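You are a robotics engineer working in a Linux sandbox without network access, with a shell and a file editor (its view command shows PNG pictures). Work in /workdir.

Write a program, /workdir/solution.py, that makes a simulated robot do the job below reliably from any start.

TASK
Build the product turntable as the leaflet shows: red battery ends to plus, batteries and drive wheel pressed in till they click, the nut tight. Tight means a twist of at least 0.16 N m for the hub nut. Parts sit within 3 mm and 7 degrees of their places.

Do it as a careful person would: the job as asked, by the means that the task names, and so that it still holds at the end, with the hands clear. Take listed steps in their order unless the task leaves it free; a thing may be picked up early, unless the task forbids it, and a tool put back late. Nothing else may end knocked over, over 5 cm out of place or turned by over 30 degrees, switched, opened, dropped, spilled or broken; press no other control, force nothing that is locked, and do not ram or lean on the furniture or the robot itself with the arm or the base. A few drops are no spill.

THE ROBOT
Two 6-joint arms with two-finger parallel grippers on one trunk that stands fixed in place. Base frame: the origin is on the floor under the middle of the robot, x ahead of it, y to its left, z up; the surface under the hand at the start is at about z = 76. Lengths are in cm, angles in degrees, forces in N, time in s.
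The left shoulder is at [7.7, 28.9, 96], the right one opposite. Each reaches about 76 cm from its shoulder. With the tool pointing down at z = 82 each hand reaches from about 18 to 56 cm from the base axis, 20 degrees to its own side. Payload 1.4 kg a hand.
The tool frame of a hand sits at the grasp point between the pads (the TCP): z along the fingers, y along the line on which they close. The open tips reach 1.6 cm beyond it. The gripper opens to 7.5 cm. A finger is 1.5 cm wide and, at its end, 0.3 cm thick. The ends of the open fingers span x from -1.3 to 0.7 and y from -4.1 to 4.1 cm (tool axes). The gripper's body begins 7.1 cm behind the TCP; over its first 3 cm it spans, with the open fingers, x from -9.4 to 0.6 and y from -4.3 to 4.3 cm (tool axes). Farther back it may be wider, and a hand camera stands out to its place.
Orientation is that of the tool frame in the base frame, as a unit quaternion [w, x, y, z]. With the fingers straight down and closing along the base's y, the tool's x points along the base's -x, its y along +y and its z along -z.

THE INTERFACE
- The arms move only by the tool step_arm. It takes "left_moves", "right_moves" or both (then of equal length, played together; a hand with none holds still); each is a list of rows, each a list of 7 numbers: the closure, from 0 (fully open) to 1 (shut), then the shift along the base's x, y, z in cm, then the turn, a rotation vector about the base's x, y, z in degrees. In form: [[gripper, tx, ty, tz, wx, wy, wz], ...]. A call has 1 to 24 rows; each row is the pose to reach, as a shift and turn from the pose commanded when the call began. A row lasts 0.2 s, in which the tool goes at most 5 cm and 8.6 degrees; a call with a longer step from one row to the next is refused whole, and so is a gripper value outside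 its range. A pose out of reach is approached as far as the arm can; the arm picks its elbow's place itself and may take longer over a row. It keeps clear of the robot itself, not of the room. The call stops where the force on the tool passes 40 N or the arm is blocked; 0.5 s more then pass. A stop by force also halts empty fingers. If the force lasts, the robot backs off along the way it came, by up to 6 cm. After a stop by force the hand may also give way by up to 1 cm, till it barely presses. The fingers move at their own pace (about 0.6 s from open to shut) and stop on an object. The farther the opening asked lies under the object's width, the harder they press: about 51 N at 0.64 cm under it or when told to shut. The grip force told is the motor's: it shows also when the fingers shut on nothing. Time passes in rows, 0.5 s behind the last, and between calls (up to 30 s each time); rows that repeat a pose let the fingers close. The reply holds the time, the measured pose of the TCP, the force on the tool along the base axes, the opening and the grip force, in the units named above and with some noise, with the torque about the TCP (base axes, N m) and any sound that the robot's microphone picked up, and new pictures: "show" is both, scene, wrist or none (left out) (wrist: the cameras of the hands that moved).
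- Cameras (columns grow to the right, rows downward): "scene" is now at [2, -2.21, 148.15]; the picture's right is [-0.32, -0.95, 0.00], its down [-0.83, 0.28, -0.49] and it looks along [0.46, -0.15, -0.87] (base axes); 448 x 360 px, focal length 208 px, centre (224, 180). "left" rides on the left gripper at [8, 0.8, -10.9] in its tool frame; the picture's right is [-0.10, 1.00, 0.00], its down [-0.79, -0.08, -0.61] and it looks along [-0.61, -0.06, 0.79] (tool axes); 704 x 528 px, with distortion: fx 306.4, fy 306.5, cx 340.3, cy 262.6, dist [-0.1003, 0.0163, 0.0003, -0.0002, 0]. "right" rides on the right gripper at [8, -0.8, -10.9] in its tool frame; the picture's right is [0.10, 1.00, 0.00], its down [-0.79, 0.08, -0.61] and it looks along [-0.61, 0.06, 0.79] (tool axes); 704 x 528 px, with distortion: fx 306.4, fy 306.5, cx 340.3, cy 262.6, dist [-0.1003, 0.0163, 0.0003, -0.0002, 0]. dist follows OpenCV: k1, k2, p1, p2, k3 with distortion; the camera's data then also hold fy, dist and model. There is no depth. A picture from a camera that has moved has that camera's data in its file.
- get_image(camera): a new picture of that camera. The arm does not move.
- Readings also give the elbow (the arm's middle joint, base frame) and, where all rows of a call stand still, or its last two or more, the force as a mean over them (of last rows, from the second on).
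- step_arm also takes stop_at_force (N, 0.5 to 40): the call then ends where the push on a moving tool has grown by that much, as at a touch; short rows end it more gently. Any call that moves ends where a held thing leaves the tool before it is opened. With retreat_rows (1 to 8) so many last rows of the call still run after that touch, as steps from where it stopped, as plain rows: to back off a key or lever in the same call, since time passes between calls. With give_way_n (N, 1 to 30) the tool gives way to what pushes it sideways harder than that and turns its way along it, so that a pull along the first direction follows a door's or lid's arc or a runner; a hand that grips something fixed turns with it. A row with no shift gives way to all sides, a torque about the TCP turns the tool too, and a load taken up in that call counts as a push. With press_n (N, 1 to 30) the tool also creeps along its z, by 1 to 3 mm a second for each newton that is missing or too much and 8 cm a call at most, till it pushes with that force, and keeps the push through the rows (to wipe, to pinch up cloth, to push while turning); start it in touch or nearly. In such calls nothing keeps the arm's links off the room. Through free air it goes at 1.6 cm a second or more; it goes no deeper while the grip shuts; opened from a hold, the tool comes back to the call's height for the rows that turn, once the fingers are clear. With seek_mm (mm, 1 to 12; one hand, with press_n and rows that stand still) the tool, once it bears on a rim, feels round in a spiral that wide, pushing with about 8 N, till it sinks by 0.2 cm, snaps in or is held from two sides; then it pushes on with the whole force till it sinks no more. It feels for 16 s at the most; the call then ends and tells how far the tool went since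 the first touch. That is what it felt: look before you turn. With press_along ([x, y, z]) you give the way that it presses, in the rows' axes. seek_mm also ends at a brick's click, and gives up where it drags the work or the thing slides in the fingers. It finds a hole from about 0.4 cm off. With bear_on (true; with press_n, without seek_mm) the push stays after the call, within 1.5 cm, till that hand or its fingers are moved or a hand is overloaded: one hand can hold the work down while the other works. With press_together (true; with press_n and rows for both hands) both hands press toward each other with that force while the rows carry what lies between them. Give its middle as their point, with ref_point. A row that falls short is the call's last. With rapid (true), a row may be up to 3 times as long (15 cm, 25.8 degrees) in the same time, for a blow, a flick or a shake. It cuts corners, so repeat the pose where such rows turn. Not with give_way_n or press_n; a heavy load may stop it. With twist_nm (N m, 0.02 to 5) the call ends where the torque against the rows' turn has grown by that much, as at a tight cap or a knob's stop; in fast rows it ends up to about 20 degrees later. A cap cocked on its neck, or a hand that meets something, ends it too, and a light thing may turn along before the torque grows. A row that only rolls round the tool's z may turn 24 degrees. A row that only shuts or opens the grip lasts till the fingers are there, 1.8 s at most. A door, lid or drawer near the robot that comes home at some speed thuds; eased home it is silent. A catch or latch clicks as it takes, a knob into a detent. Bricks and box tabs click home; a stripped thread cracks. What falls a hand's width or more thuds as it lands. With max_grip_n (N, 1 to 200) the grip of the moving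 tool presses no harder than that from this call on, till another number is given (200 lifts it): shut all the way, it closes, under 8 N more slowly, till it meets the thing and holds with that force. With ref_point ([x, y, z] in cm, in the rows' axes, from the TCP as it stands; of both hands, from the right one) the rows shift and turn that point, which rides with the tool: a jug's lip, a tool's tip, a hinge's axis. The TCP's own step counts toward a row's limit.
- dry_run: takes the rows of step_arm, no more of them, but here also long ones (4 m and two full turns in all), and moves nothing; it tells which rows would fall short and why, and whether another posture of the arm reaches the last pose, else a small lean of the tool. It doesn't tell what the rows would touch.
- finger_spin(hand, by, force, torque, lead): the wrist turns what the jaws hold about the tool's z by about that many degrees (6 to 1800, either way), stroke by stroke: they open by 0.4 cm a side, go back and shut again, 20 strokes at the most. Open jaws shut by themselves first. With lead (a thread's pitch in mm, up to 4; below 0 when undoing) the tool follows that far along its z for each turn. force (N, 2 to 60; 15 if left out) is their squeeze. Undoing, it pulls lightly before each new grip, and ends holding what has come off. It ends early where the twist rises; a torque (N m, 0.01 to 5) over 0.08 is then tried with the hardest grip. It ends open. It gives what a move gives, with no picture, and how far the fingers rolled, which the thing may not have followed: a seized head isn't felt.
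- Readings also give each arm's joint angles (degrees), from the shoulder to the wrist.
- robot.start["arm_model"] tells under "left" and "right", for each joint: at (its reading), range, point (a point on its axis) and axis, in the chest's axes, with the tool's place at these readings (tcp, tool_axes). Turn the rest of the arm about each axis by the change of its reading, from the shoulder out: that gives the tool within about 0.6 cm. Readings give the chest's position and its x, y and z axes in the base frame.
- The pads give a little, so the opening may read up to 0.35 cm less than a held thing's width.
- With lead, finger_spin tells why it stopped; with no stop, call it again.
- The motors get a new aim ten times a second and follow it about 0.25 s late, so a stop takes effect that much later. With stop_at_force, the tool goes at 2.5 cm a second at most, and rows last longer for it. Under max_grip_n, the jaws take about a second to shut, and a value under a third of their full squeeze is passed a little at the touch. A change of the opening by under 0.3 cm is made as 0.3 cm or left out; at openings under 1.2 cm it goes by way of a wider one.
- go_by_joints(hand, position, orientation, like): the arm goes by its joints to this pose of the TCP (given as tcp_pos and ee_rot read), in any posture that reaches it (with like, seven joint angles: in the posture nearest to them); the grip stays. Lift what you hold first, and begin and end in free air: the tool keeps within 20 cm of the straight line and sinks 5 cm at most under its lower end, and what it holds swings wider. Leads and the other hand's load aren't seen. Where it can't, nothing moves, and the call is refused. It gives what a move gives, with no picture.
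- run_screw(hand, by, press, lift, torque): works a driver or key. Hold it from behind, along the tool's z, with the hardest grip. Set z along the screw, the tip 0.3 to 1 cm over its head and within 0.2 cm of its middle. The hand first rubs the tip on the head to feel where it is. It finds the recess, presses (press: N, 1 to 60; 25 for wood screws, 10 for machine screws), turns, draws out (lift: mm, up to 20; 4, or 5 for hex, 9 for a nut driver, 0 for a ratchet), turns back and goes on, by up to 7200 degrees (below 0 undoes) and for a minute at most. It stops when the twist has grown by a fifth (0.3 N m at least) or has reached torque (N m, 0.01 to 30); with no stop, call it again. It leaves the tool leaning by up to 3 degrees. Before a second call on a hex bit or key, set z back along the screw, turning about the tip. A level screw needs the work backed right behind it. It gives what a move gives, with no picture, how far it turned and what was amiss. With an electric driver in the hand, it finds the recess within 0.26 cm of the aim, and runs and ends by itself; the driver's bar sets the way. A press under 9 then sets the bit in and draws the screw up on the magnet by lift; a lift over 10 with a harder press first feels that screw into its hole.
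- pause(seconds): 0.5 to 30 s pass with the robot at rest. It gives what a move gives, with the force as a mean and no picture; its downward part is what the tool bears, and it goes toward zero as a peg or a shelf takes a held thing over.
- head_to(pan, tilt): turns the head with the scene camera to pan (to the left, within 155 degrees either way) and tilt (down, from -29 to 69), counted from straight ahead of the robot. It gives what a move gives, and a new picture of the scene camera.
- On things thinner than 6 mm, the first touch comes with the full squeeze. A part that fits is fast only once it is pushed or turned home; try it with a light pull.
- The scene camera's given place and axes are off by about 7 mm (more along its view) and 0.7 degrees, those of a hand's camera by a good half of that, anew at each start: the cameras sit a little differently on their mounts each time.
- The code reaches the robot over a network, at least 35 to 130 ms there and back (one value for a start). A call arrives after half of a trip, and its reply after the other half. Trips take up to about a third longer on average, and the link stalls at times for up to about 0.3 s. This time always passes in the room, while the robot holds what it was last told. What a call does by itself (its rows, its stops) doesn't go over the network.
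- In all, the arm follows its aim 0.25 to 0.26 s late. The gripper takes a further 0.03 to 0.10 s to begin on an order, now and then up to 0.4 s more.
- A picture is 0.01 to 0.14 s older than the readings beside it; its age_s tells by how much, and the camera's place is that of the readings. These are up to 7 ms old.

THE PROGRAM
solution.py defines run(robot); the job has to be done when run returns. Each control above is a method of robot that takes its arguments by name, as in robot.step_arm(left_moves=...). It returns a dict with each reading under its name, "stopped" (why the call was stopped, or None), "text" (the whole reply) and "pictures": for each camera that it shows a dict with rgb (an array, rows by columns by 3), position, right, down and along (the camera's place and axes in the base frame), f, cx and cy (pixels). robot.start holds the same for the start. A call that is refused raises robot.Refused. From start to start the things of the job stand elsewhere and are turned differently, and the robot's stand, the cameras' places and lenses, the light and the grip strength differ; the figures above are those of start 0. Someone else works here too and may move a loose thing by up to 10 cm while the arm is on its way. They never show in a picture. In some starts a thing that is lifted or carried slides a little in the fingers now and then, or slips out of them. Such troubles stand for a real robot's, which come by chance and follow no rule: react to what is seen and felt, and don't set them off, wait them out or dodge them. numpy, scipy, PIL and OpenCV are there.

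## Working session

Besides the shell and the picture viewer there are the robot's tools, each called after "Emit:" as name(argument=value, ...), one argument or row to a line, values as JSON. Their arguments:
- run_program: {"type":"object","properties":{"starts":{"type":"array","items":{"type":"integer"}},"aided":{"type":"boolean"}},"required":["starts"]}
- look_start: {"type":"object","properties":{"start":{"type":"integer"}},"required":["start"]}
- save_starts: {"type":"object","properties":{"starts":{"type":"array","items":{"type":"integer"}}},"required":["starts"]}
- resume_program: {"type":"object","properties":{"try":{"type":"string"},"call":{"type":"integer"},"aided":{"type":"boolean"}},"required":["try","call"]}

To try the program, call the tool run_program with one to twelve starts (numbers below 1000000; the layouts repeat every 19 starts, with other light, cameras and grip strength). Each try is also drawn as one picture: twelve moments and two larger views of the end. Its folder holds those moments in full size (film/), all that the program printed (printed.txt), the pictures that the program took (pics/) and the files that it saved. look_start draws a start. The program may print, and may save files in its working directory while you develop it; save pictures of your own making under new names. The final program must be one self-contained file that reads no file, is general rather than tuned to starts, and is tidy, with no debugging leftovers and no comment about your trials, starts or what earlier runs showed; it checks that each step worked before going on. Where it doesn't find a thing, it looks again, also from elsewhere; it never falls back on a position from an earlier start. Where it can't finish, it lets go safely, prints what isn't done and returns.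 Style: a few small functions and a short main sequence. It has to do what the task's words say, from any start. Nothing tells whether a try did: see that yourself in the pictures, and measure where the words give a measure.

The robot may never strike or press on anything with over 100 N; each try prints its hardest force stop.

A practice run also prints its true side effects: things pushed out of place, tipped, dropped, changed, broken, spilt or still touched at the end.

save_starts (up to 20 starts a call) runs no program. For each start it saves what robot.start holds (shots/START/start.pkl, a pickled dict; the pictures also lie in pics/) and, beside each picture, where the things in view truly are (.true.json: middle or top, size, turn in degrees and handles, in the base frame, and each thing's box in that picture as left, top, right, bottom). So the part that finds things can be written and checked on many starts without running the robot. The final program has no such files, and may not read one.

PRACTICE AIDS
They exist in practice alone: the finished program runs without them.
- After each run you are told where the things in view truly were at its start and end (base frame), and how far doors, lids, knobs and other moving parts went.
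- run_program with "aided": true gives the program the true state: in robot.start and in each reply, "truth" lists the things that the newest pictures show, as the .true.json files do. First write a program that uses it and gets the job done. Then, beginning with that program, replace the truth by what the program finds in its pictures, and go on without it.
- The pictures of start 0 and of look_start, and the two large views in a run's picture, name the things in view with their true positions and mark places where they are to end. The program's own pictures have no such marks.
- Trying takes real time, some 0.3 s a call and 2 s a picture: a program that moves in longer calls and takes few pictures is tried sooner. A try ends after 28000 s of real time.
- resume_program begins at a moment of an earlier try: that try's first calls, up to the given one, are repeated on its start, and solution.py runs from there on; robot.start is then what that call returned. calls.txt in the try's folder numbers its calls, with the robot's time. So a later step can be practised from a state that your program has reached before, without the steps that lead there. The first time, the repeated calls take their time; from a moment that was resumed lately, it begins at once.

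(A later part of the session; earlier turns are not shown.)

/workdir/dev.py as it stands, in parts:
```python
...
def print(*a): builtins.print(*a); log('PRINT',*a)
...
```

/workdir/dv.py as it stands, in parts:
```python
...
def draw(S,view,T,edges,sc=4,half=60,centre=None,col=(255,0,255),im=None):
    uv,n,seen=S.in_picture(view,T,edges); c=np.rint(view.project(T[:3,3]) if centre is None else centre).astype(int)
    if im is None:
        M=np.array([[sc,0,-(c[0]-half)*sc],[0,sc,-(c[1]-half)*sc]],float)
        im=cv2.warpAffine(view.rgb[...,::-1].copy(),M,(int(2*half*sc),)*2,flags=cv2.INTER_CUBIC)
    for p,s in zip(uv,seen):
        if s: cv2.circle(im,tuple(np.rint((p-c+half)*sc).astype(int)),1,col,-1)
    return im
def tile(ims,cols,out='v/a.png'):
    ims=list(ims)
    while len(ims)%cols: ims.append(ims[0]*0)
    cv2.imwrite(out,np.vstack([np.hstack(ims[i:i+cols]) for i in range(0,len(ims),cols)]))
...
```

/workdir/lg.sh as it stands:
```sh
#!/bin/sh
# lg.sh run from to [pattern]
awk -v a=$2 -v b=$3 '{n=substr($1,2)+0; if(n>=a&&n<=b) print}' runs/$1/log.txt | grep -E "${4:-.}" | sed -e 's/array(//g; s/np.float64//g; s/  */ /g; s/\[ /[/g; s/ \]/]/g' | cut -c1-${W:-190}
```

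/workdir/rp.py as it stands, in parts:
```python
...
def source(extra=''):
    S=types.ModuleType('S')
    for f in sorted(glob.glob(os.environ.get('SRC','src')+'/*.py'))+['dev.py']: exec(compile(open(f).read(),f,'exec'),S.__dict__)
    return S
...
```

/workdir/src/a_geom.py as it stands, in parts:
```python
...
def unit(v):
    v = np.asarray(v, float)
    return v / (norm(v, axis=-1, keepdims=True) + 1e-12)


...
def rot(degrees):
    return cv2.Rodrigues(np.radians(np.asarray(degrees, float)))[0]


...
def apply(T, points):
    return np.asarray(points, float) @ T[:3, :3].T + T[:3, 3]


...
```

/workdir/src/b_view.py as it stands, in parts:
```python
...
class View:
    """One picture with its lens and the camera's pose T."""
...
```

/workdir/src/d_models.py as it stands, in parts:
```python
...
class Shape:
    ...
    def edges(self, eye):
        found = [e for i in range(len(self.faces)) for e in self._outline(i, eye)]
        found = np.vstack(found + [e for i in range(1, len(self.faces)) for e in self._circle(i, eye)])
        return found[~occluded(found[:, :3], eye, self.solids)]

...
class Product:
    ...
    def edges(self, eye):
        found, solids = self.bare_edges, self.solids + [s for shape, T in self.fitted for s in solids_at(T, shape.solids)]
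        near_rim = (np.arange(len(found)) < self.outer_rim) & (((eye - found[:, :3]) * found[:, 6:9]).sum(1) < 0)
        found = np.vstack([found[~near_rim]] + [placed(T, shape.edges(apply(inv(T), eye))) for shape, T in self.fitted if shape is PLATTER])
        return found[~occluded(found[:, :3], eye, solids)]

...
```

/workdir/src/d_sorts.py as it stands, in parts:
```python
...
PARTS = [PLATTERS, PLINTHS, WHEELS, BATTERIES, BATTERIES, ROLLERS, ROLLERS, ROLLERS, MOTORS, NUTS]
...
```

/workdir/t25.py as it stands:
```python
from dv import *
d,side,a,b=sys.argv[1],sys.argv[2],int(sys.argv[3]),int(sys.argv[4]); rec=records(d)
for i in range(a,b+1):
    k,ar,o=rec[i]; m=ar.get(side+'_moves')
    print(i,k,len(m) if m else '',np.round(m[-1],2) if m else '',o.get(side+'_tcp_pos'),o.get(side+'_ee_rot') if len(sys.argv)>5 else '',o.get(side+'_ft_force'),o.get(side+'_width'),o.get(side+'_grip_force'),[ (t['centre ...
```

```bash
cd /workdir; W=150 ./lg.sh 032_start44 28 420 'PRINT|sunk|rub |plan|>>|confirm' | head -40; echo; W=150 ./lg.sh 032_start50 28 1420 'PRINT|sunk|rub |plan|>>|confirm' | head -60
```

```text
[33] plan battery to 0 right grip 60 take 0.1 end 6.9 total 7.1 direct 7.1 [47.5 0.66 78.65] [0.1 -0.99 0.]
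[72] sunk 0.29 [-0.2 -0.9 4.6] [0.09 0.06 0.29] [([-1.18, 2.61, 2.4]), 8)]
[74] >> step_arm None heard: snap
[82] plan battery to 0 left grip 42 take 2.2 end 3.2 total 5.4 direct 5.4 [41.77 0.2 78.85] [0.11 -0.99 -0.]
[112] sunk 0.4 [-2.3 4.1 6.2] [-0.09 0.07 0.4] [([-1.18, 2.61, 1.9]), 8), ([-1.14, -2.71, 2.4]), 2)]
[114] >> step_arm None heard: snap
[122] plan motor to 0 left grip 4 take 0.2 end 2.5 total 2.7 direct 2.7 [45.41 -7.08 78.69] [0. 0.01 1.]
[162] sunk 0.08 [2.2 -4.8 5.2] [0.02 -0.02 0.08] [([5.93, 0.08, 2.5]), 2)]
[166] confirm 0.73 [0.04 0. 0.03] [0.64 -0.24 -0.] [([6.03, 0.07, 2.4]), 0)]
[171] plan drive wheel to 0 left grip 6 take 0.3 end 0.3 total 0.6 direct 0.6 [45.52 -6.94 80.76] [0.01 0. 1.]
[205] sunk 0.03 [-3.3 2.9 4.] [0.07 0.04 0.03] [([6.03, 0.07, 3.8]), 2)]
[213] >> step_arm None heard: snap
[221] plan roller to 24 left grip 0 take 0.0 end 0.4 total 14.0 direct 14.8 [38.12 -12.41 77.8] [-0.87 0.5 0.]
[256] plan roller to 0 right grip 0 take 0.0 end 7.6 total 7.6 direct 7.6 [50.69 -3.06 80.49] [-0.93 0.37 0.]
[278] sunk 0.07 [0.1 0.5 5.4] [0.2 0.09 0.07] [([3.08, 5.35, 3.7]), 66)]
[282] confirm 0.98 [0.02 0.06 0.03] [-0.02 -0.16 -0.] [([2.88, 5.37, 3.4]), 68)]
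[287] plan roller to 0 left grip 0 take 0.0 end 5.3 total 5.4 direct 5.4 [44.42 5.16 80.34] [-0.11 0.99 0.01]
[308] sunk 0.14 [1.9 -0.5 8.] [0.06 -0.07 0.14] [([-5.84, -0.19, 3.7]), 11), ([2.88, 5.37, 3.4]), 68)]
[312] confirm 0.99 [0.01 0.03 0.03] [-0.01 -0.14 -0.] [([-5.92, 0.02, 3.4]), 23), ([2.88, 5.37, 3.4]), 68)]
[318] plan roller to 0 left grip 0 take 0.5 end 5.4 total 5.9 direct 5.9 [39.86 -4.29 80.25] [0.83 0.56 0.]
[333] PRINT Trying again: the fingers don't get round the roller.
[346] plan roller to 0 left grip 0 take 0.9 end 6.0 total 7.0 direct 7.0 [39.99 -4.24 80.15] [0.83 0.56 -0.]
[377] sunk -0.1 [2.9 -2. 7.7] [0.06 -0.01 -0.1] [([2.75, -5.26, 3.6]), 31), ([-5.92, 0.02, 3.4]), 23), ([2.88, 5.37, 3.4]), 68)]
[381] confirm 0.98 [0.04 -0.03 0.02] [0.09 0.05 -0.] [([2.94, -5.38, 3.4]), 22), ([-5.92, 0.02, 3.4]), 23), ([2.88, 5.37, 3.4]), 67)]

[32] plan battery to 0 left grip 48 take 1.0 end 3.3 total 4.2 direct 4.2 [37.2 -7.44 78.62] [-0.02 -1. 0.]
[69] sunk 0.64 [0.9 2.1 6.4] [0.07 -0.07 0.64] [([-0.75, 2.99, 2.8]), 14)]
[104] >> step_arm stopped in row 2 (left hand): the force on the tool passed its limit at 40 N (the readings are from after the stop); the commanded p
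[104] PRINT Trying again: the left arm was stopped: stopped in row 2 (left hand): the force on the tool passed its limit at 40 N (the readings are fro
[105] >> step_arm stopped in row 24 (left hand): the force on the tool passed its limit at 42 N (the readings are from after the stop); the commanded 
[127] >> step_arm None left hand out of reach, approached as far as the arm can: row 5 (row 5: the arm can't take that pose from this posture; short b
[128] plan battery to 0 left grip 48 take 2.0 end 4.2 total 6.1 direct 6.1 [37.64 -7.43 78.67] [-0.05 -1. -0.]
[161] sunk 0.98 [-0.6 2.9 6.4] [0.03 -0.16 0.98] [([-1.25, 2.74, 2.5]), 20)]
[163] rub 0.99 [2.3 0.6 6.3] [0.03 -0.16 0.99] [([-1.25, 2.74, 2.5]), 19)] [([34.8, -8.7, 80.7], -93.0, 0)]
[166] rub 0.93 [0.7 2.5 8.5] [0.02 -0.17 0.93] [([-1.25, 2.74, 2.5]), 18)] [([34.8, -8.7, 80.7], -93.0, 0)]
[177] >> step_arm None heard: snap
[185] plan battery to 0 right grip 21 take 0.8 end 3.7 total 4.5 direct 4.5 [32.09 -7.51 78.68] [-0.06 -1. 0.]
[218] sunk 0.42 [0.2 2.3 6.8] [0.11 0.03 0.42] [([-1.14, 2.64, 1.9]), 5), ([-1.16, -2.66, 2.4]), 3)]
[220] >> step_arm None heard: snap
[228] plan motor to 0 right grip 4 take 0.1 end 1.5 total 1.6 direct 1.6 [34.46 -14.58 78.68] [0. -0. 1.]
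[252] sunk 0.99 [-3.6 -0.9 9.9] [0.06 -0.15 0.99] [([6.2 , 0.12, 3.3]), 0)]
[254] rub 1.03 [-2.4 -2. 6.9] [0.38 0.08 1.03] [([5.99, 0.41, 3.3]), 1)] [([34.8, -8.7, 80.7], -93.0, 0)]
[257] rub 0.99 [-3.7 0.6 11.] [0.19 0.03 0.99] [([5.9 , 0.11, 3.3]), 1)] [([34.8, -8.8, 80.7], -93.0, 0)]
[262] rub 0.11 [-2.6 0.1 9.1] [0.06 -0.02 0.1] [([5.91, 0.01, 2.5]), 1)] [([34.8, -8.8, 80.7], -93.0, 0)]
[266] confirm 0.55 [-0.01 0. 0.03] [0.5 0.68 -0.] [([5.91, 0.01, 2.4]), 0)]
[271] plan drive wheel to 0 left grip 5 take 0.1 end 0.3 total 0.4 direct 0.4 [34.54 -14.54 80.46] [-0. -0.01 1.]
[293] PRINT Trying again: the fingers don't get round the drive wheel.
[304] plan drive wheel to 0 left grip 5 take 0.2 end -0.1 total 0.1 direct 0.1 [34.57 -14.52 80.42] [0. -0. 1.]
[328] PRINT Trying again: the drive wheel isn't held as it should be.
[339] plan drive wheel to 0 right grip 6 take -0.0 end -0.6 total -0.6 direct -0.6 [34.54 -14.48 80.4] [0. -0. 1.]
[369] sunk 0.12 [-0.4 -0.9 6.3] [0.06 0.07 0.12] [([5.91, 0.01, 3.8]), 1)]
[373] >> step_arm None heard: snap
[381] plan roller to 0 right grip 0 take 0.2 end 5.4 total 5.6 direct 5.6 [39.79 -11.76 80.15] [-0.85 0.52 0.01]
[409] sunk -0.12 [-0.9 -0.1 9.2] [0. 0.04 -0.12] [([2.93, 5.26, 3.5]), 5)]
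[413] confirm 0.94 [-0.05 -0.03 0.01] [0.03 0.29 -0.36] [([2.83, 5.26, 3.4]), 0)]
[415] >> step_arm None left hand out of reach, approached as far as the arm can: row 21 (row 21: the arm would meet the robot's body; short by 0.4 cm 
[418] plan roller to 0 left grip 0 take 0.1 end 5.4 total 5.5 direct 5.5 [35.33 -2.65 80.25] [0.06 1. 0.]
[449] sunk -0.3 [2.4 0.1 6.2] [0.11 -0.09 -0.3] [([-5.91, -0.01, 3.4]), 11), ([2.83, 5.26, 3.4]), 0)]
[453] confirm 1.0 [0.03 0.02 0.03] [0.28 -0.56 0.] [([-5.91, -0.01, 3.4]), 6), ([2.83, 5.26, 3.4]), 0)]
[458] plan roller to 83 right grip 3 take 1.9 end 1.9 total 16.5 direct inf [27.66 -27.37 78.01] [-0.47 0.81 0.34]
[490] plan roller to 0 right grip 0 take 0.0 end 5.3 total 5.3 direct 5.3 [29.25 -11.25 80.21] [0.91 0.42 -0.01]
[513] sunk -0.04 [-0.2 0. 8.7] [0.04 0. -0.04] [([-5.91, -0.01, 3.4]), 6), ([2.83, 5.26, 3.4]), 0), ([2.78, -5.36, 3.6]), 145)]
[517] confirm 0.99 [-0.01 0.04 0.04] [0.06 0.2 -0.] [([-5.91, -0.01, 3.4]), 6), ([2.83, 5.26, 3.4]), 0), ([2.88, -5.26, 3.4]), 135)]
[522] plan platter to 0 right grip 4 take 0.0 end 0.0 total 0.0 direct 0.0 [34.74 -8.58 81.65] [0.01 -0.01 1.]
[549] sunk 2.2 [0.5 2.1 7.1] [0.05 -0.02 2.2] [([-0.19, -0.11, 7.]), 0)]
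[552] rub 2.21 [-1.7 -0.6 6.5] [0.17 -0.05 2.2] [([-0.2 , 0.09, 7.1]), 1)] [([34.8, -8.7, 80.7], -93.0, 0)]
[555] rub 2.18 [0.3 1. 8.5] [0.19 0.02 2.18] [([-0.2 , 0.09, 7.1]), 0)] [([34.8, -8.7, 80.7], -93.0, 0)]
[557] rub 2.19 [-1.5 -2.1 4.9] [0.19 0. 2.19] [([-0.2 , 0.09, 7.1]), 1)] [([34.8, -8.7, 80.7], -93.0, 0)]
[575] sunk 2.21 [-1.4 -1.1 6.2] [-0.02 -0.01 2.21] [([-0.19, -0.11, 7.1]), 0)]
[577] rub 2.21 [-3.7 -2.5 3.6] [0.13 0.03 2.21] [([-0.2 , 0.09, 7.1]), 1)] [([34.8, -8.7, 80.7], -93.0, 0)]
[580] rub 2.2 [0.2 0.8 8.8] [0.13 0.08 2.2] [([-0.2 , 0.09, 7.1]), 0)] [([34.8, -8.7, 80.7], -93.0, 0)]
[588] rub 0.1 [-0.1 -0.4 6.2] [-0.02 -0.02 0.1] [([0. , 0. , 4.9]), 0)] [([34.8, -8.7, 80.7], -93.0, 0)]
[592] confirm 0.83 [-0. 0.01 -0.01] [0.06 -0.1 0.] [([0. , 0. , 4.9]), 0)]
[597] plan hub nut to 0 left grip 7 take 0.0 end 0.3 total 0.3 direct 0.3 [34.89 -8.58 84.86] [-0. -0.01 1.]
[625] sunk 0.76 [2.8 -2. 4.8] [0.02 -0.11 0.76] [([0.09, 0.2 , 8.6]), 3)]
[627] rub 0.76 [3.6 -2.5 4.6] [0.08 -0.2 0.77] [([0.08, 0.3 , 8.7]), 3)] [([34.8, -8.7, 80.7], -93.0, 0)]
[629] rub 0.76 [3.8 -2.9 5.4] [0.13 -0.2 0.77] [([0.18, 0.31, 8.7]), 3)] [([34.8, -8.7, 80.7], -93.0, 0)]
[631] rub 0.79 [1.8 -3.2 4.7] [0.17 -0.25 0.79] [([0.18, 0.31, 8.7]), 3)] [([34.8, -8.7, 80.7], -93.0, 0)]
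[658] sunk 0.06 [4.1 -2. 6.9] [0.05 -0.01 0.06] [([0., 0., 8.]), 0)]
[662] confirm 0.74 [-0.03 -0.06 0.01] [-0.8 -0.94 0.] [([0., 0., 8.]), 0)]
[885] confirm 0.82 [0.03 -0.05 0.12] [-0.56 1.78 0.03] [([0. , 0. , 7.3]), 0)]
[891] plan plinth to 0 right grip 6 take 0.1 end 0.4 total 0.5 direct 0.5 [34.94 -8.43 83.88] [0. -0.01 1.]
[918] sunk 1.39 [1.3 2.8 7.4] [-0.05 0.07 1.39] [([-0.18, -0.13, 8.5]), 1)]
[925] rub -0.14 [-0.6 0. 7.9] [-0.01 0.06 -0.14] [([-0.1 , -0.01, 7.]), 0)] [([34.8, -8.5, 80.7], -98.0, 0)]
[929] confirm 0.95 [0. 0.03 -0.06] [0.25 -0.1 0.] [([-0.1 , -0.01, 7.]), 0)]
```

```bash
cd /workdir; sleep 420; cat v/h1.txt v/h2.txt; ls v/hov*
```

```text
runs/032_start40 64 706
runs/032_start41 41 414
runs/032_start48 119 1149
runs/032_start49 21 328
runs/032_start50 78 930
v/hov_032_start40.pkl
v/hov_032_start41.pkl
v/hov_032_start48.pkl
v/hov_032_start49.pkl
v/hov_032_start50.pkl
```

```bash
cd /workdir; cat > hov.py <<'E'
from dv import *
S=source(); norm=S.norm; inv=S.inv; Z=S.Z
def load(pat='v/hov_*.pkl'): return [e for f in sorted(glob.glob(pat)) for e in pickle.load(open(f,'rb'))]
def true_rel(e):
    k=S.PARTS[e['kind']]; B=[t for t in e['truth'] if t['name']=='turntable base']; P=[t for t in e['truth'] if t['name']==k.name]
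    if not B or not P: return None
    R=S.rot(Z*B[0]['yaw']); est=(inv(e['base'])@e['part'])[:3,3]
    c=[R.T@(np.array(t['centre'])-B[0]['centre'])+Z*3.9-Z*(0.6 if k is S.MOTORS else 0) for t in P]
    return min(c,key=lambda p:norm(p-est))
def view_for(e,gripper=True):
    v=S.View(dict(e['pic'],rgb=cv2.imread(e['pic']['file'])[...,::-1].copy()),e['gains']); v.T=e['camT'].copy()
    return v
E
cat > h1.py <<'E'
from hov import *
import collections
G=collections.defaultdict(list)
for e in load():
    if e['what']!='look_down': continue
    t=true_rel(e)
    if t is None or t[2]>12: continue
    est=(inv(e['base'])@e['part'])[:3,3]
    if est[2]>(6.5 if e['kind'] not in(0,1,9) else 12): continue
    eye=(inv(e['base'])@e['camT'])[:3,3]; ray=S.unit(est-eye); side=S.unit(np.cross(Z,ray)); up=np.cross(ray,side)
    d=est-t; lean=np.degrees(np.arccos(-ray[2]))
    G[(S.PARTS[e['kind']].name,e['run'][-2:],e['side'],int(round(lean/6)*6))].append([d@ray,d@side,d@up,*d])
for k in sorted(G): a=np.array(G[k]); print(k,len(a),'ray,side,up',a.mean(0)[:3].round(2),'sd',a.std(0)[:3].round(2),'xyz',a.mean(0)[3:].round(2))
E
python3 h1.py; cat v/h1.txt v/h2.txt | tail -8
```

```text
('battery', '40', 'left', 66) 3 ray,side,up [-0.53 -0.13 -0.49] sd [0.13 0.05 0.18] xyz [-0.69 -0.06 -0.25]
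('battery', '40', 'left', 72) 7 ray,side,up [-0.54 -0.06 -0.18] sd [0.08 0.05 0.1 ] xyz [-0.58 -0.    0.  ]
('battery', '40', 'left', 78) 8 ray,side,up [-0.63 -0.06 -0.28] sd [0.12 0.03 0.09] xyz [-0.68 -0.02 -0.13]
('battery', '40', 'left', 84) 3 ray,side,up [-0.56 -0.09  0.36] sd [0.2  0.06 0.42] xyz [-0.54 -0.06  0.41]
('battery', '40', 'left', 90) 3 ray,side,up [-0.28 -0.11  0.68] sd [0.05 0.03 0.07] xyz [-0.26 -0.11  0.69]
('battery', '40', 'right', 72) 1 ray,side,up [0.02 0.05 0.08] sd [0. 0. 0.] xyz [-0.04 -0.06  0.07]
('battery', '41', 'right', 54) 2 ray,side,up [-0.06  0.    0.09] sd [0.03 0.02 0.  ] xyz [ 0.   -0.    0.11]
('battery', '41', 'right', 66) 3 ray,side,up [0.05 0.02 0.05] sd [0.02 0.03 0.01] xyz [-0.07 -0.02  0.02]
('battery', '48', 'left', 18) 2 ray,side,up [-0.12  0.07  0.05] sd [0.02 0.02 0.03] xyz [-0.03 -0.06  0.13]
('battery', '48', 'left', 60) 1 ray,side,up [-0.16 -0.07  0.04] sd [0. 0. 0.] xyz [-0.12 -0.08  0.12]
('battery', '49', 'left', 42) 3 ray,side,up [-0.04 -0.06 -0.05] sd [0.04 0.02 0.04] xyz [-0.06 -0.06 -0.01]
('battery', '49', 'left', 48) 1 ray,side,up [-0.06 -0.04 -0.04] sd [0. 0. 0.] xyz [-0.07 -0.05  0.01]
('battery', '50', 'left', 66) 1 ray,side,up [-0.31 -0.08 -0.24] sd [0. 0. 0.] xyz [-0.39 -0.01 -0.08]
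('battery', '50', 'left', 72) 2 ray,side,up [-0.39 -0.1  -0.19] sd [0.03 0.02 0.04] xyz [-0.44 -0.04 -0.06]
('battery', '50', 'left', 84) 2 ray,side,up [0.04 0.04 0.55] sd [0.02 0.   0.  ] xyz [0.11 0.03 0.54]
('battery', '50', 'left', 90) 2 ray,side,up [-0.41  0.02  0.9 ] sd [0.12 0.05 0.32] xyz [-0.41  0.04  0.91]
('battery', '50', 'right', 24) 1 ray,side,up [-0.09 -0.03  0.06] sd [0. 0. 0.] xyz [-0.02  0.03  0.11]
('drive wheel', '41', 'left', 18) 2 ray,side,up [-0.06 -0.02 -0.  ] sd [0.01 0.01 0.01] xyz [-0.03 -0.01  0.06]
('drive wheel', '48', 'left', 60) 1 ray,side,up [-0.5   0.08  0.06] sd [0. 0. 0.] xyz [-0.42 -0.09  0.28]
('drive wheel', '48', 'right', 12) 12 ray,side,up [-0.01  0.05 -0.  ] sd [0.04 0.07 0.08] xyz [ 0.05 -0.02  0.01]
('drive wheel', '48', 'right', 54) 6 ray,side,up [-0.11 -0.14  0.08] sd [0.03 0.04 0.04] xyz [0.14 0.03 0.13]
('drive wheel', '48', 'right', 60) 10 ray,side,up [0.09 0.01 0.06] sd [0.06 0.04 0.04] xyz [-0.03  0.07  0.01]
('drive wheel', '48', 'right', 66) 15 ray,side,up [0.08 0.04 0.08] sd [0.03 0.04 0.03] xyz [0.01 0.11 0.03]
('drive wheel', '50', 'right', 12) 1 ray,side,up [-0.14 -0.08  0.08] sd [0. 0. 0.] xyz [ 0.1  -0.01  0.16]
('hub nut', '50', 'left', 30) 6 ray,side,up [-0.18  0.06  0.04] sd [0.03 0.03 0.03] xyz [ 0.   -0.08  0.18]
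('motor', '41', 'left', 54) 3 ray,side,up [-0.14  0.05  0.07] sd [0.02 0.   0.02] xyz [-0.07 -0.04  0.14]
('motor', '48', 'right', 6) 6 ray,side,up [0.11 0.04 0.08] sd [0.06 0.03 0.02] xyz [ 0.05  0.09 -0.1 ]
('motor', '50', 'right', 24) 1 ray,side,up [-0.13 -0.06 -0.02] sd [0. 0. 0.] xyz [-0.01  0.09  0.11]
('motor', '50', 'right', 30) 1 ray,side,up [-0.07 -0.02  0.07] sd [0. 0. 0.] xyz [-0.03 -0.01  0.1 ]
('platter', '50', 'right', 30) 2 ray,side,up [-0.25  0.08 -0.11] sd [0.01 0.   0.06] xyz [0.21 0.11 0.16]
('plinth', '50', 'right', 48) 1 ray,side,up [ 0.06 -0.05  0.1 ] sd [0. 0. 0.] xyz [0.11 0.04 0.04]
('roller', '50', 'left', 42) 3 ray,side,up [0.2  0.06 0.04] sd [0.08 0.01 0.02] xyz [-0.05  0.17 -0.12]
('roller', '50', 'right', 42) 2 ray,side,up [0.14 0.01 0.06] sd [0.   0.03 0.  ] xyz [-0.01  0.1  -0.07]
runs/032_start40 64 706
runs/032_start41 41 414
runs/032_start48 119 1149
runs/032_start49 21 328
runs/032_start50 78 930
```

```bash
cd /workdir; cat > h2.py <<'E'
from hov import *
ims=[]
for a in sys.argv[1:]:
    r,i=a.split(':'); e=next(e for e in load(f'v/hov_*start{r}.pkl') if e['i']>=int(i))
    v=view_for(e); sh=S.PARTS[e['kind']].shape; T=e['part']
    im=draw(S,v,T,sh.edges(S.apply(inv(T),v.T[:3,3])),sc=3,half=70)
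    cv2.putText(im,f"{r}:{e['i']} {e['what']}",(4,18),0,.6,(0,255,255),2); ims.append(im)
tile(ims,int(os.environ.get('C',4)))
E
W=150 ./lg.sh 032_start40 30 104; python3 h2.py 40:36 40:40 40:45 40:60 40:75 40:90 48:267 48:270 48:278 48:280 48:284 50:64
```

```text
[32] inspect battery [([57.36, -0.9 , 76.97]), [0.54, -0.84, 0.08]), 0.49)]
[34] inspect battery [([55.93, -0.42, 77.58]), [0.61, -0.79, 0.02]), 0.94)]
[34] fused [55.92 -0.62 77.86] [0.63 -0.77 -0.01] 0.85 [([56.0, -0.6, 77.5], -51.0, 0)]
[34] plan battery to 0 left grip 48 take 0.9 end 3.3 total 4.2 direct 4.2 [43.04 -3.25 78.59] [-0.01 -1. 0.]
[39] see_part 0.74 [-0.34 0.18 -0.23] 0.6
[42] see_part 0.83 [-0.02 -0.02 0.04] 0.6
[46] at part [-0. -0.11 0.11 0.09 0.02 0.2] [-5.5 4.5 0.9]
[47] width 1.25 1.4
[49] hold 0.59 [0.36 -0.01 -0.28 0.52 10.21 -0.01] [0.72 -0.01 1.7]
[51] hold 0.36 [-0.04 -0.02 -0.06 0.08 -0.97 -0.] [0.74 -0.03 1.62]
[51] base 0.83 [0.34 -0.05 0.18 0.29 -0.4 0.05]
[56] hold 0.56 [-0.03 0.01 0.03 0.19 -1.03 0.] [0.69 -0.02 1.62]
[56] base 0.72 [-0.02 -0.04 -0.05 -0.05 0.16 0.07]
[56] miss [0.08 0.11 0.12] [-0.02 -0.5 1.28]
[61] hold 0.52 [0.01 -0.01 0.06 0.03 -0.59 0.] [0.66 -0.03 1.66]
[61] base 0.72 [0.02 -0.01 -0.03 0. 0. 0.]
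[61] miss [0.03 0.04 -0.09] [-0. 0.14 0.61]
[67] sunk 0.51 [-0.5 0.6 5.] [-0.06 0.07 0.51] [([-0.7, 2.8, 2.7]), 16)]
[68] press 1.2 [-4.7 3.3 4.6] [0.03 -0.03 -0.09] 
[69] press 1.7 [-2.3 2. 7.] [0.11 0.02 -0.2] 
[70] press 2.2 [-1.1 1.9 8.2] [0.03 -0.1 -0.24] 
[71] press 2.7 [-0.9 2.9 9.7] [0.05 -0.11 -0.27] 
[72] press 3.2 [-0.9 2.7 9.6] [0.03 -0.13 -0.28] 
[73] press 3.7 [1.6 4.5 14.1] [0.09 -0.13 -0.34] 
[74] press 4.2 [0.5 4.9 15.4] [0.08 -0.13 -0.4] 
[75] press 4.7 [-1.3 5.9 17.] [0.1 -0.12 -0.44] 
[76] press 5.2 [-2.3 7.1 18.3] [0.1 -0.13 -0.49] 
[77] press 5.7 [-2.2 8.9 18.7] [0.1 -0.14 -0.52] 
[78] press 6.2 [-2.4 8.7 20.3] [0.11 -0.14 -0.57] 
[81] hold 0.41 [0.02 0.01 -0. 0.14 -0.85 0.] [0.67 -0.02 1.68]
[81] base 0.83 [-0.07 0.1 0.04 0.1 -0.05 -0.1]
[89] hold 0.4 [0.37 -0.02 -0.31 0.4 9.63 -0.18] [1.14 -0.04 1.79]
[89] base 0.73 [0.05 -0.1 -0.05 -0.15 0.07 0.17]
[89] miss [-0.39 -0.03 -0.45] [-0.83 -2.2 -9.49]
[92] hold 0.55 [-0.27 0.03 -0.07 0.15 -2.61 -0.02] [1. -0.01 1.55]
[92] base 0.7 [-0.01 0.16 0.01 0.01 -0.02 0.31]
[92] miss [-0.01 -0.08 0.21] [-0.06 0.06 2.52]
[99] sunk 0.25 [0.1 0.7 5.5] [-0.04 -0.05 0.25] [([-0.55, 2.89, 2.6]), 22)]
[100] press 1.2 [-0.3 0.9 4.5] [-0.01 -0.02 -0.02] 
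[101] press 1.7 [-3. 3.3 6.1] [0.01 -0.04 -0.09] 
[102] press 2.2 [-2.8 5.3 9.9] [0. -0.08 -0.13] 
[103] press 2.7 [-3.2 4.8 10.6] [0.02 -0.1 -0.19] 
[104] press 3.2 [-2.6 5.5 12.2] [0.02 -0.12 -0.23] 
```

View /workdir/v/a.png

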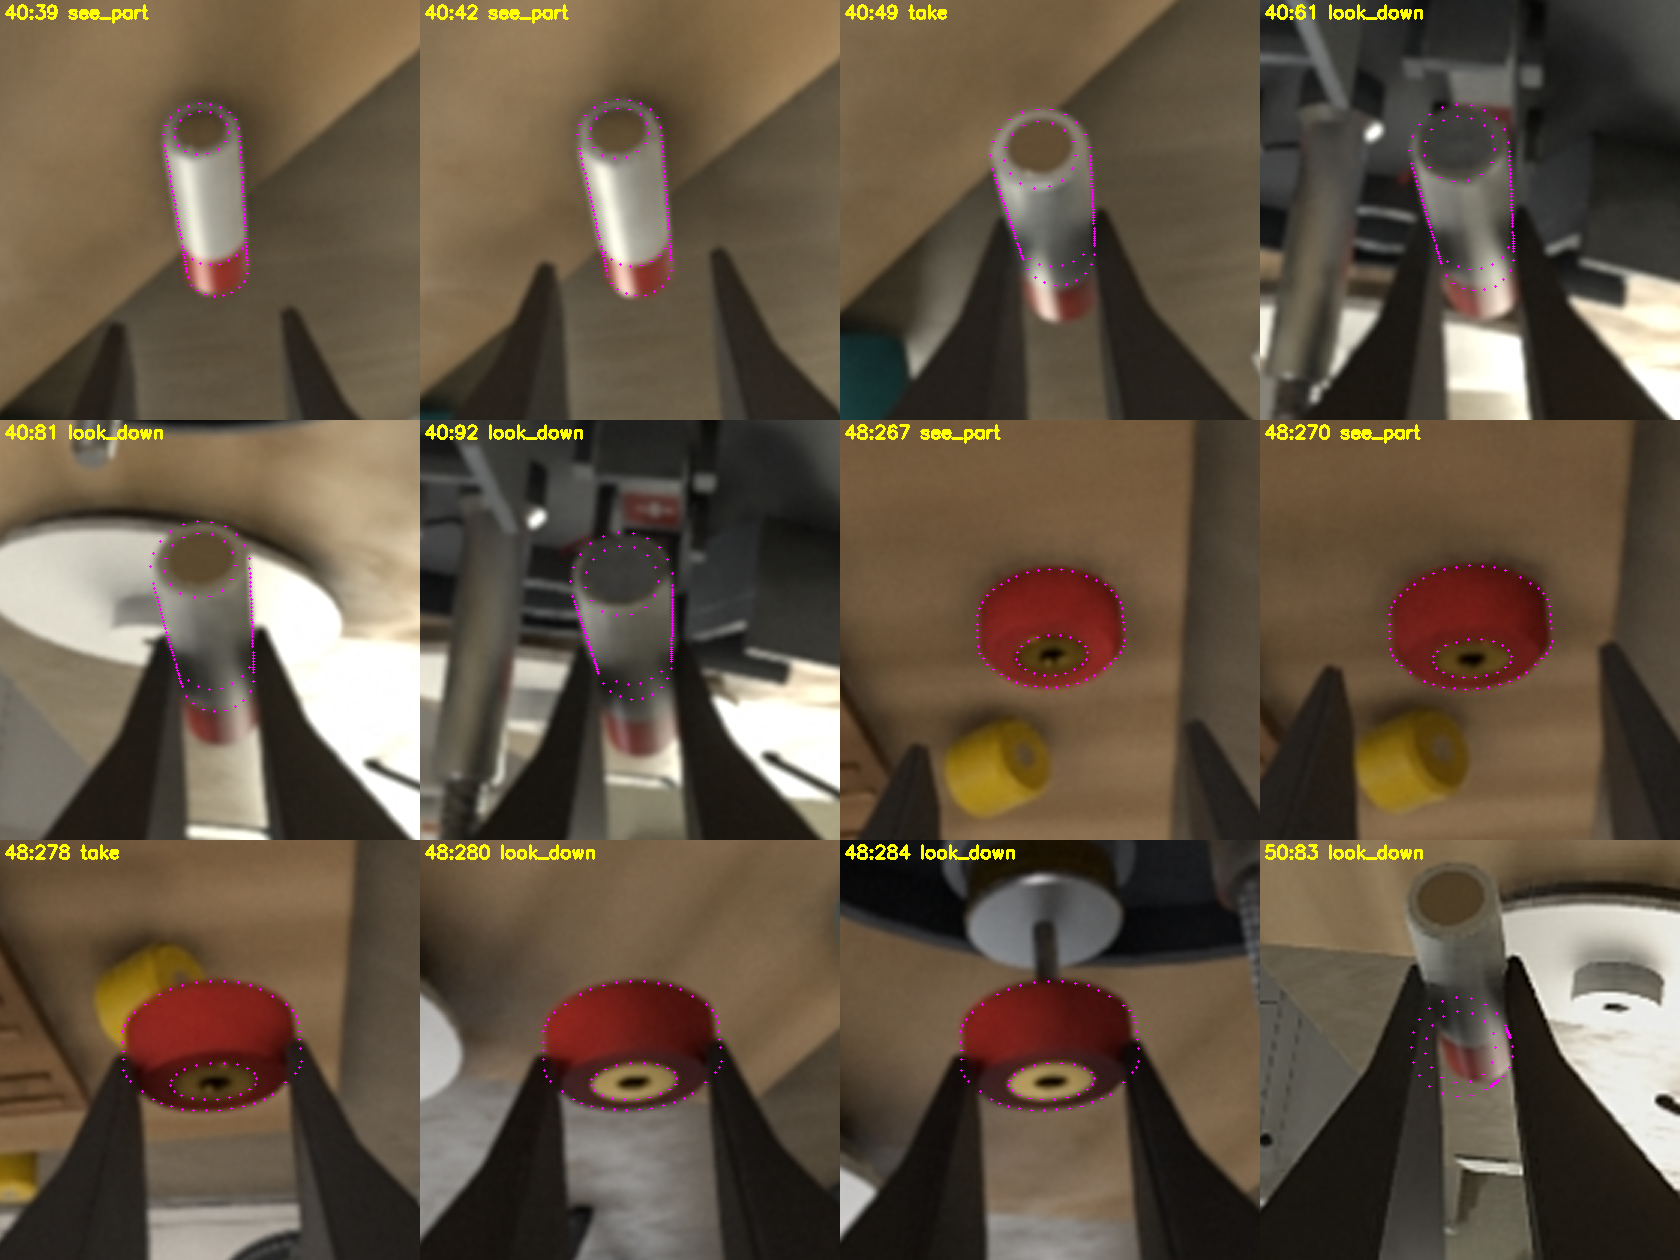

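```bash
cd /workdir; python3 t25.py runs/032_start41 right 321 326 | cut -c1-200; python3 t25.py runs/032_start41 right 369 375 | cut -c1-200;  python3 t25.py runs/032_start41 left 96 102 | cut -c1-200; python3 t25.py runs/032_start56 right 31 38 | cut -c1-200; W=330 ./lg.sh 032_start41 158 158; W=200 ./lg.sh 032_start41 152 157
```

```text
321 get_image   None  None None None [] ['/360_right.png']
322 step_arm 9 [  0.6    0.9   -1.24  -0.45 -11.2   -0.37   6.86] [41.75, -7.62, 82.49]  [-1.1, 0.4, 2.7] 3.02 0.0 [] []
323 get_image   None  None None None [] ['/363_right.png']
324 step_arm 3 [ 0.6   0.55  0.37 -1.84  2.26  0.01 -0.89] [42.35, -7.18, 80.53]  [2.8, 2.6, 0.7] 3.02 0.1 [] []
325 step_arm 3 [ 0.6   0.07  0.11  1.45 -0.12 -1.41  0.  ] [42.1, -7.28, 80.42]  [5.1, 3.3, -1.5] 3.02 0.1 [] []
326 step_arm 1 [ 0.6  -0.06  0.02  0.03  0.52  0.41 -0.26] [42.12, -7.37, 80.38]  [1.9, 0.4, -0.3] 3.02 0.1 [] []
369 get_image   None  None None None [] ['/411_right.png']
370 step_arm 9 [  0.6    0.83  -0.92  -1.   -20.14   0.98   9.11] [41.95, -6.69, 82.43]  [0.9, 1.2, 1.9] 3.06 0.0 [] []
371 get_image   None  None None None [] ['/413_right.png']
372 step_arm 4 [ 0.6  -0.08 -0.95 -2.62 -1.1   0.62 -0.16] [42.36, -7.3, 80.47]  [-2.7, -2.2, 4.1] 3.06 1.1 [] []
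373 step_arm 1 [ 0.6  -0.23  0.43  0.27  0.62  0.31 -0.64] [42.4, -7.25, 80.43]  [-2.7, -3.0, 3.8] 3.06 0.5 [] []
374 step_arm 1 [ 0.6  -0.16  0.14 -0.11  0.13  0.25 -0.04] [42.31, -7.11, 80.4]  [-0.7, -0.9, 2.6] 3.06 0.7 [] []
375 step_arm 1 [ 0.6   0.01 -0.14 -0.13  0.13  0.29 -0.44] [42.41, -7.24, 80.37]  [0.2, -0.9, 3.6] 3.06 0.9 [] []
96 get_image   None  None None None [] ['s/115_left.png']
97 step_arm 11 [  1.   -18.49  -7.84   5.76 -10.47  10.46  40.97] [40.02, -14.3, 90.95]  [3.8, -5.6, 2.4] 1.26 56.8 [] []
98 get_image   None  None None None [] ['s/118_left.png']
99 step_arm 7 [  1.    -0.71   1.   -10.41   0.91   3.53  -0.13] [39.65, -13.69, 82.53]  [0.8, -1.7, 1.8] 1.26 56.7 [] []
100 step_arm 2 [ 1.   -0.43  0.06 -0.57  2.19 -0.06 -0.88] [39.52, -13.84, 82.31]  [-4.0, 7.5, 0.8] 1.26 57.4 [] []
101 step_arm 2 [ 1.   -0.31  0.42 -0.67  0.18  1.33  0.35] [39.6, -13.76, 82.26]  [-3.6, 5.5, 3.8] 1.26 56.5 [] []
102 step_arm 1 [ 1.   -0.27  0.1  -0.31  0.37  0.34 -0.09] [39.48, -13.87, 82.27]  [0.9, -1.3, 4.6] 1.26 56.8 [] []
31 get_image   None  None None None [] ['s/039_left.png']
32 step_arm   [26.04, -45.29, 97.89]  [1.4, -0.4, 0.5] 7.49 0.1 [] []
33 step_arm 24 [  0.65  11.95  50.75  -7.19   1.77  -4.78 101.46] [37.8, 5.23, 91.37]  [-5.4, -7.6, -3.0] 2.61 0.1 [] []
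34 step_arm 6 [ 0.65 -5.31  5.88 -9.29 -3.65  2.82 11.14] [32.44, 11.63, 82.49]  [0.1, 1.0, 1.9] 2.61 0.0 [] []
35 get_image   None  None None None [] ['/045_right.png']
36 step_arm 3 [ 0.65  0.6   0.54 -1.28 -0.51 -2.3  -0.74] [32.98, 12.15, 80.73]  [-3.1, -7.3, -0.6] 2.61 0.1 [] []
37 step_arm 2 [ 0.65 -0.16 -0.23  0.88  0.31  0.85  0.46] [32.61, 11.52, 79.91]  [-0.5, -1.4, -0.8] 2.61 0.2 [] []
38 step_arm 2 [ 0.65  0.23  0.4   0.77  1.   -0.66  0.1 ] [33.15, 12.25, 81.71]  [-1.2, -2.0, -0.6] 2.61 0.2 [] []
[158] >> step_arm None right hand out of reach, approached as far as the arm can: row 19 (row 19: the arm would meet the robot's body; short by 1.7 cm and 0.0 degrees)
[158] PRINT Trying again: the right arm was stopped: out of reach.
[152] STATE 2 call 152 cpu 101 wall 513
[155] inspect motor [([30.1 , -0.67, 77.39]), [-1. , 0.04, 0.03]), 0.73), ([30.08, -0.68, 77.42]), [-1. , 0.04, 0.03]), 0.72)]
[157] inspect motor [([30.07, -0.36, 77.15]), [-0.99, 0.09, -0.04]), 0.63), ([30.2 , -0.69, 77.72]), [-0.99, 0.15, -0.08]), 0.52), ([30.12, -0.56, 77.52]), [-0.99, 0.11, -0.03]), 0.61)]
[157] fused [30.02 -0.62 77.53] [-1. 0.02 0.02] 0.72 [([29.7, -2.0, 77.2], 86.0, 90)]
[157] plan motor to 70 right grip 27 take 2.4 end 1.4 total 12.7 direct inf [57.1 -30.87 78.21] [0.34 0. 0.94]
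```

```bash
cd /workdir; W=170 ./lg.sh 032_start49 162 235; W=170 ./lg.sh 032_start50 266 330; W=170 ./lg.sh 032_start44 313 334
```

```text
[162] STATE 2 call 162 cpu 101 wall 558
[165] inspect motor [([19.45, 27.33, 77.97]), [-0.98, 0.15, 0.1]), 0.47), ([19.48, 26.6 , 77.74]), [-0.98, 0.19, 0.07]), (0.29))]
[167] inspect motor []
[169] inspect motor [([19.39, 27.49, 77.79]), [-0.99, -0.1 , 0.04]), (0.45)), ([19.39, 26.73, 77.69]), [-0.98, 0.16, 0.07]), (0.38))]
[169] fused [19.56 27.38 77.29] [-1. 0.02 0.08] 0.55 [([20.0, 27.3, 77.2], -93.0, 90)]
[169] plan motor to 63 left grip 18 take 0.6 end 0.2 total 18.4 direct inf [45.02 9.93 78.05] [0. 1. 0.]
[171] see_part 0.63 [-0.29 0.09 -0.19] 0.8
[173] see_part 0.67 [0.02 0.05 0.01] 0.3
[175] at part [-0.03 -0.1 0.02 -0.06 0.3 -0.21] [0.2 -0.5 2.5]
[176] width 2.36 2.5
[178] hold 0.84 [-0.03 -0.02 -0.15 -0.04 -2.62 0.03] [-0.21 -0.02 1.37]
[188] set down -0.2 [5.2 -6.7 6.5]
[194] inspect motor [([45.47, 10.72, 77.47]), [-0.05, -1. , -0.04]), 0.6), ([45.44, 10.82, 77.66]), [-0.04, -1. , -0.05]), 0.58)]
[196] inspect motor [([45.41, 9.84, 77.94]), [0. , 1. , -0.09]), 0.73), ([45.61, 9.94, 77.6]), [-0.01, 1. , -0.05]), 0.72), ([45.38, 9.97, 77.98]), [-0.11, 0.99, 0.09]), 
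[196] fused [45.46 10.94 77.79] [0.01 -1. -0.01] 0.49 [([45.7, 10.1, 78.1], 180.0, 90)]
[196] plan motor to 38 right grip 14 take 1.4 end 1.4 total 11.7 direct inf [27.02 -18.87 78.21] [0. 0.34 0.94]
[200] see_part 0.0 [-0.21 -0.18 -0.02] 1.2
[200] PRINT Trying again: the motor isn't where it was.
[207] base 0.92 [-0.16 0.06 -0.13 -0.44 0.17 0.07]
[209] inspect motor [([45.47, 10.63, 77.42]), [-0.06, -1. , -0.03]), 0.65), ([45.38, 10.98, 77.94]), [-0.05, -1. , -0.05]), 0.61)]
[211] inspect motor [([45.45, 9.91, 77.85]), [-0. , 1. , -0.06]), 0.72), ([45.61, 9.97, 77.55]), [-0. , 1. , -0.06]), 0.74), ([45.52, 9.92, 77.73]), [0.01, 1. , -0.08]), 
[211] fused [45.43 10.95 77.86] [0. -1. 0.01] 0.5 [([45.7, 10.1, 78.1], 180.0, 90)]
[211] plan motor to 38 right grip 14 take 2.3 end 1.4 total 12.6 direct inf [27.02 -18.87 78.21] [0. 0.34 0.94]
[215] see_part 0.0 [-0.18 -0.37 -0.01] 1.6
[215] PRINT Trying again: the motor isn't where it was.
[222] base 0.91 [0.1 -0.02 0.03 0.12 -0.11 -0.15]
[224] inspect motor [([45.44, 10.64, 77.4]), [-0.05, -1. , -0.04]), 0.63), ([45.36, 11.01, 77.97]), [-0.05, -1. , -0.06]), 0.57)]
[226] inspect motor [([45.4 , 9.87, 77.94]), [-0.01, 1. , -0.08]), 0.71), ([45.58, 9.97, 77.6]), [-0.02, 1. , -0.05]), 0.73), ([45.49, 9.91, 77.78]), [-0. , 1. , -0.07]),
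[226] fused [45.42 10.95 77.83] [0. -1. 0.01] 0.49 [([45.7, 10.1, 78.1], 180.0, 90)]
[226] plan motor to 38 right grip 14 take 4.3 end 1.4 total 14.9 direct inf [27.02 -18.87 78.21] [0. 0.34 0.94]
[230] see_part 0.0 [-0.15 -0.32 -0.02] 1.5
[230] PRINT Trying again: the motor isn't where it was.
[266] base 0.86 [-0.11 -0.03 0.03 0.14 -0.16 0.14]
[266] confirm 0.55 [-0.01 0. 0.03] [0.5 0.68 -0.] [([5.91, 0.01, 2.4]), 0)]
[266] STATE 3 call 266 cpu 89 wall 733
[269] inspect drive wheel [([39.17, 12.85, 77.28]), [-0., 0., 1.]), 0.98), ([39.19, 12.81, 77.21]), [-0.01, 0.01, 1.]), 0.98)]
[271] inspect drive wheel [([39.16, 13.03, 77.28]), [-0. , -0.01, 1.]), 0.98), ([39.19, 13.04, 77.23]), [-0.01, -0. , 1.]), 0.98)]
[271] fused [39.13 12.97 77.36] [-0.01 -0. 1.] 0.98 [([39.3, 12.6, 77.3], 167.0, 0)]
[271] plan drive wheel to 0 left grip 5 take 0.1 end 0.3 total 0.4 direct 0.4 [34.54 -14.54 80.46] [-0. -0.01 1.]
[273] see_part 0.99 [-0.07 0.07 -0.26] 0.9
[282] see_part 0.99 [-0.12 -0.12 0.01] 0.1
[293] at part [0.3 0.14 -0.53 0.31 -0.3 -0.54] [-3.3 2. 0.1]
[293] PRINT Trying again: the fingers don't get round the drive wheel.
[299] base 0.84 [-0.01 0.04 -0.07 -0.12 -0.22 -0.16]
[302] inspect drive wheel [([39.24, 12.87, 77.2]), [-0.01, 0.02, 1.]), 0.97), ([39.24, 12.86, 77.18]), [-0.01, 0.02, 1.]), 0.98)]
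[304] inspect drive wheel [([39.18, 13.01, 77.25]), [-0.01, 0. , 1.]), 0.98), ([39.19, 13.01, 77.24]), [-0.01, 0. , 1.]), 0.98)]
[304] fused [39.19 12.97 77.29] [-0.01 0.01 1.] 0.98 [([39.3, 12.6, 77.3], 167.0, 0)]
[304] plan drive wheel to 0 left grip 5 take 0.2 end -0.1 total 0.1 direct 0.1 [34.57 -14.52 80.42] [0. -0. 1.]
[306] see_part 0.99 [-0.14 0.07 -0.2] 1.3
[315] see_part 0.97 [-0.02 0.02 0.03] 0.2
[327] at part [0.11 -0.01 -0.55 0.26 -0.51 -0.42] [0.3 0.1 0.8]
[328] width 0.0 2.7
[328] PRINT Trying again: the drive wheel isn't held as it should be.
[315] inspect roller [([59.78, 13.27, 77.66]), [-0.7 , 0.71, 0.]), 0.98), ([59.78, 13.27, 77.66]), [-0.7 , 0.71, 0.]), 0.98)]
[318] inspect roller [([60. , 13.52, 77.65]), [-0.73, 0.68, 0.02]), 0.88), ([60.06, 13.55, 77.59]), [-0.74, 0.68, 0.03]), 0.89)]
[318] fused [59.81 13.36 77.78] [-0.7 0.71 0.01] 0.89 [([60.4, 12.0, 77.8], -47.0, 0)]
[318] plan roller to 0 left grip 0 take 0.5 end 5.4 total 5.9 direct 5.9 [39.86 -4.29 80.25] [0.83 0.56 0.]
[321] see_part 0.99 [-0.13 -0.31 -0.16] 0.8
[326] see_part 1.0 [0.05 0.17 0.] 1.1
[333] at part [0.26 0.19 -0.58 -0.69 0.07 -0.34] [-0.1 -1.4 0.7]
[333] PRINT Trying again: the fingers don't get round the roller.
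```

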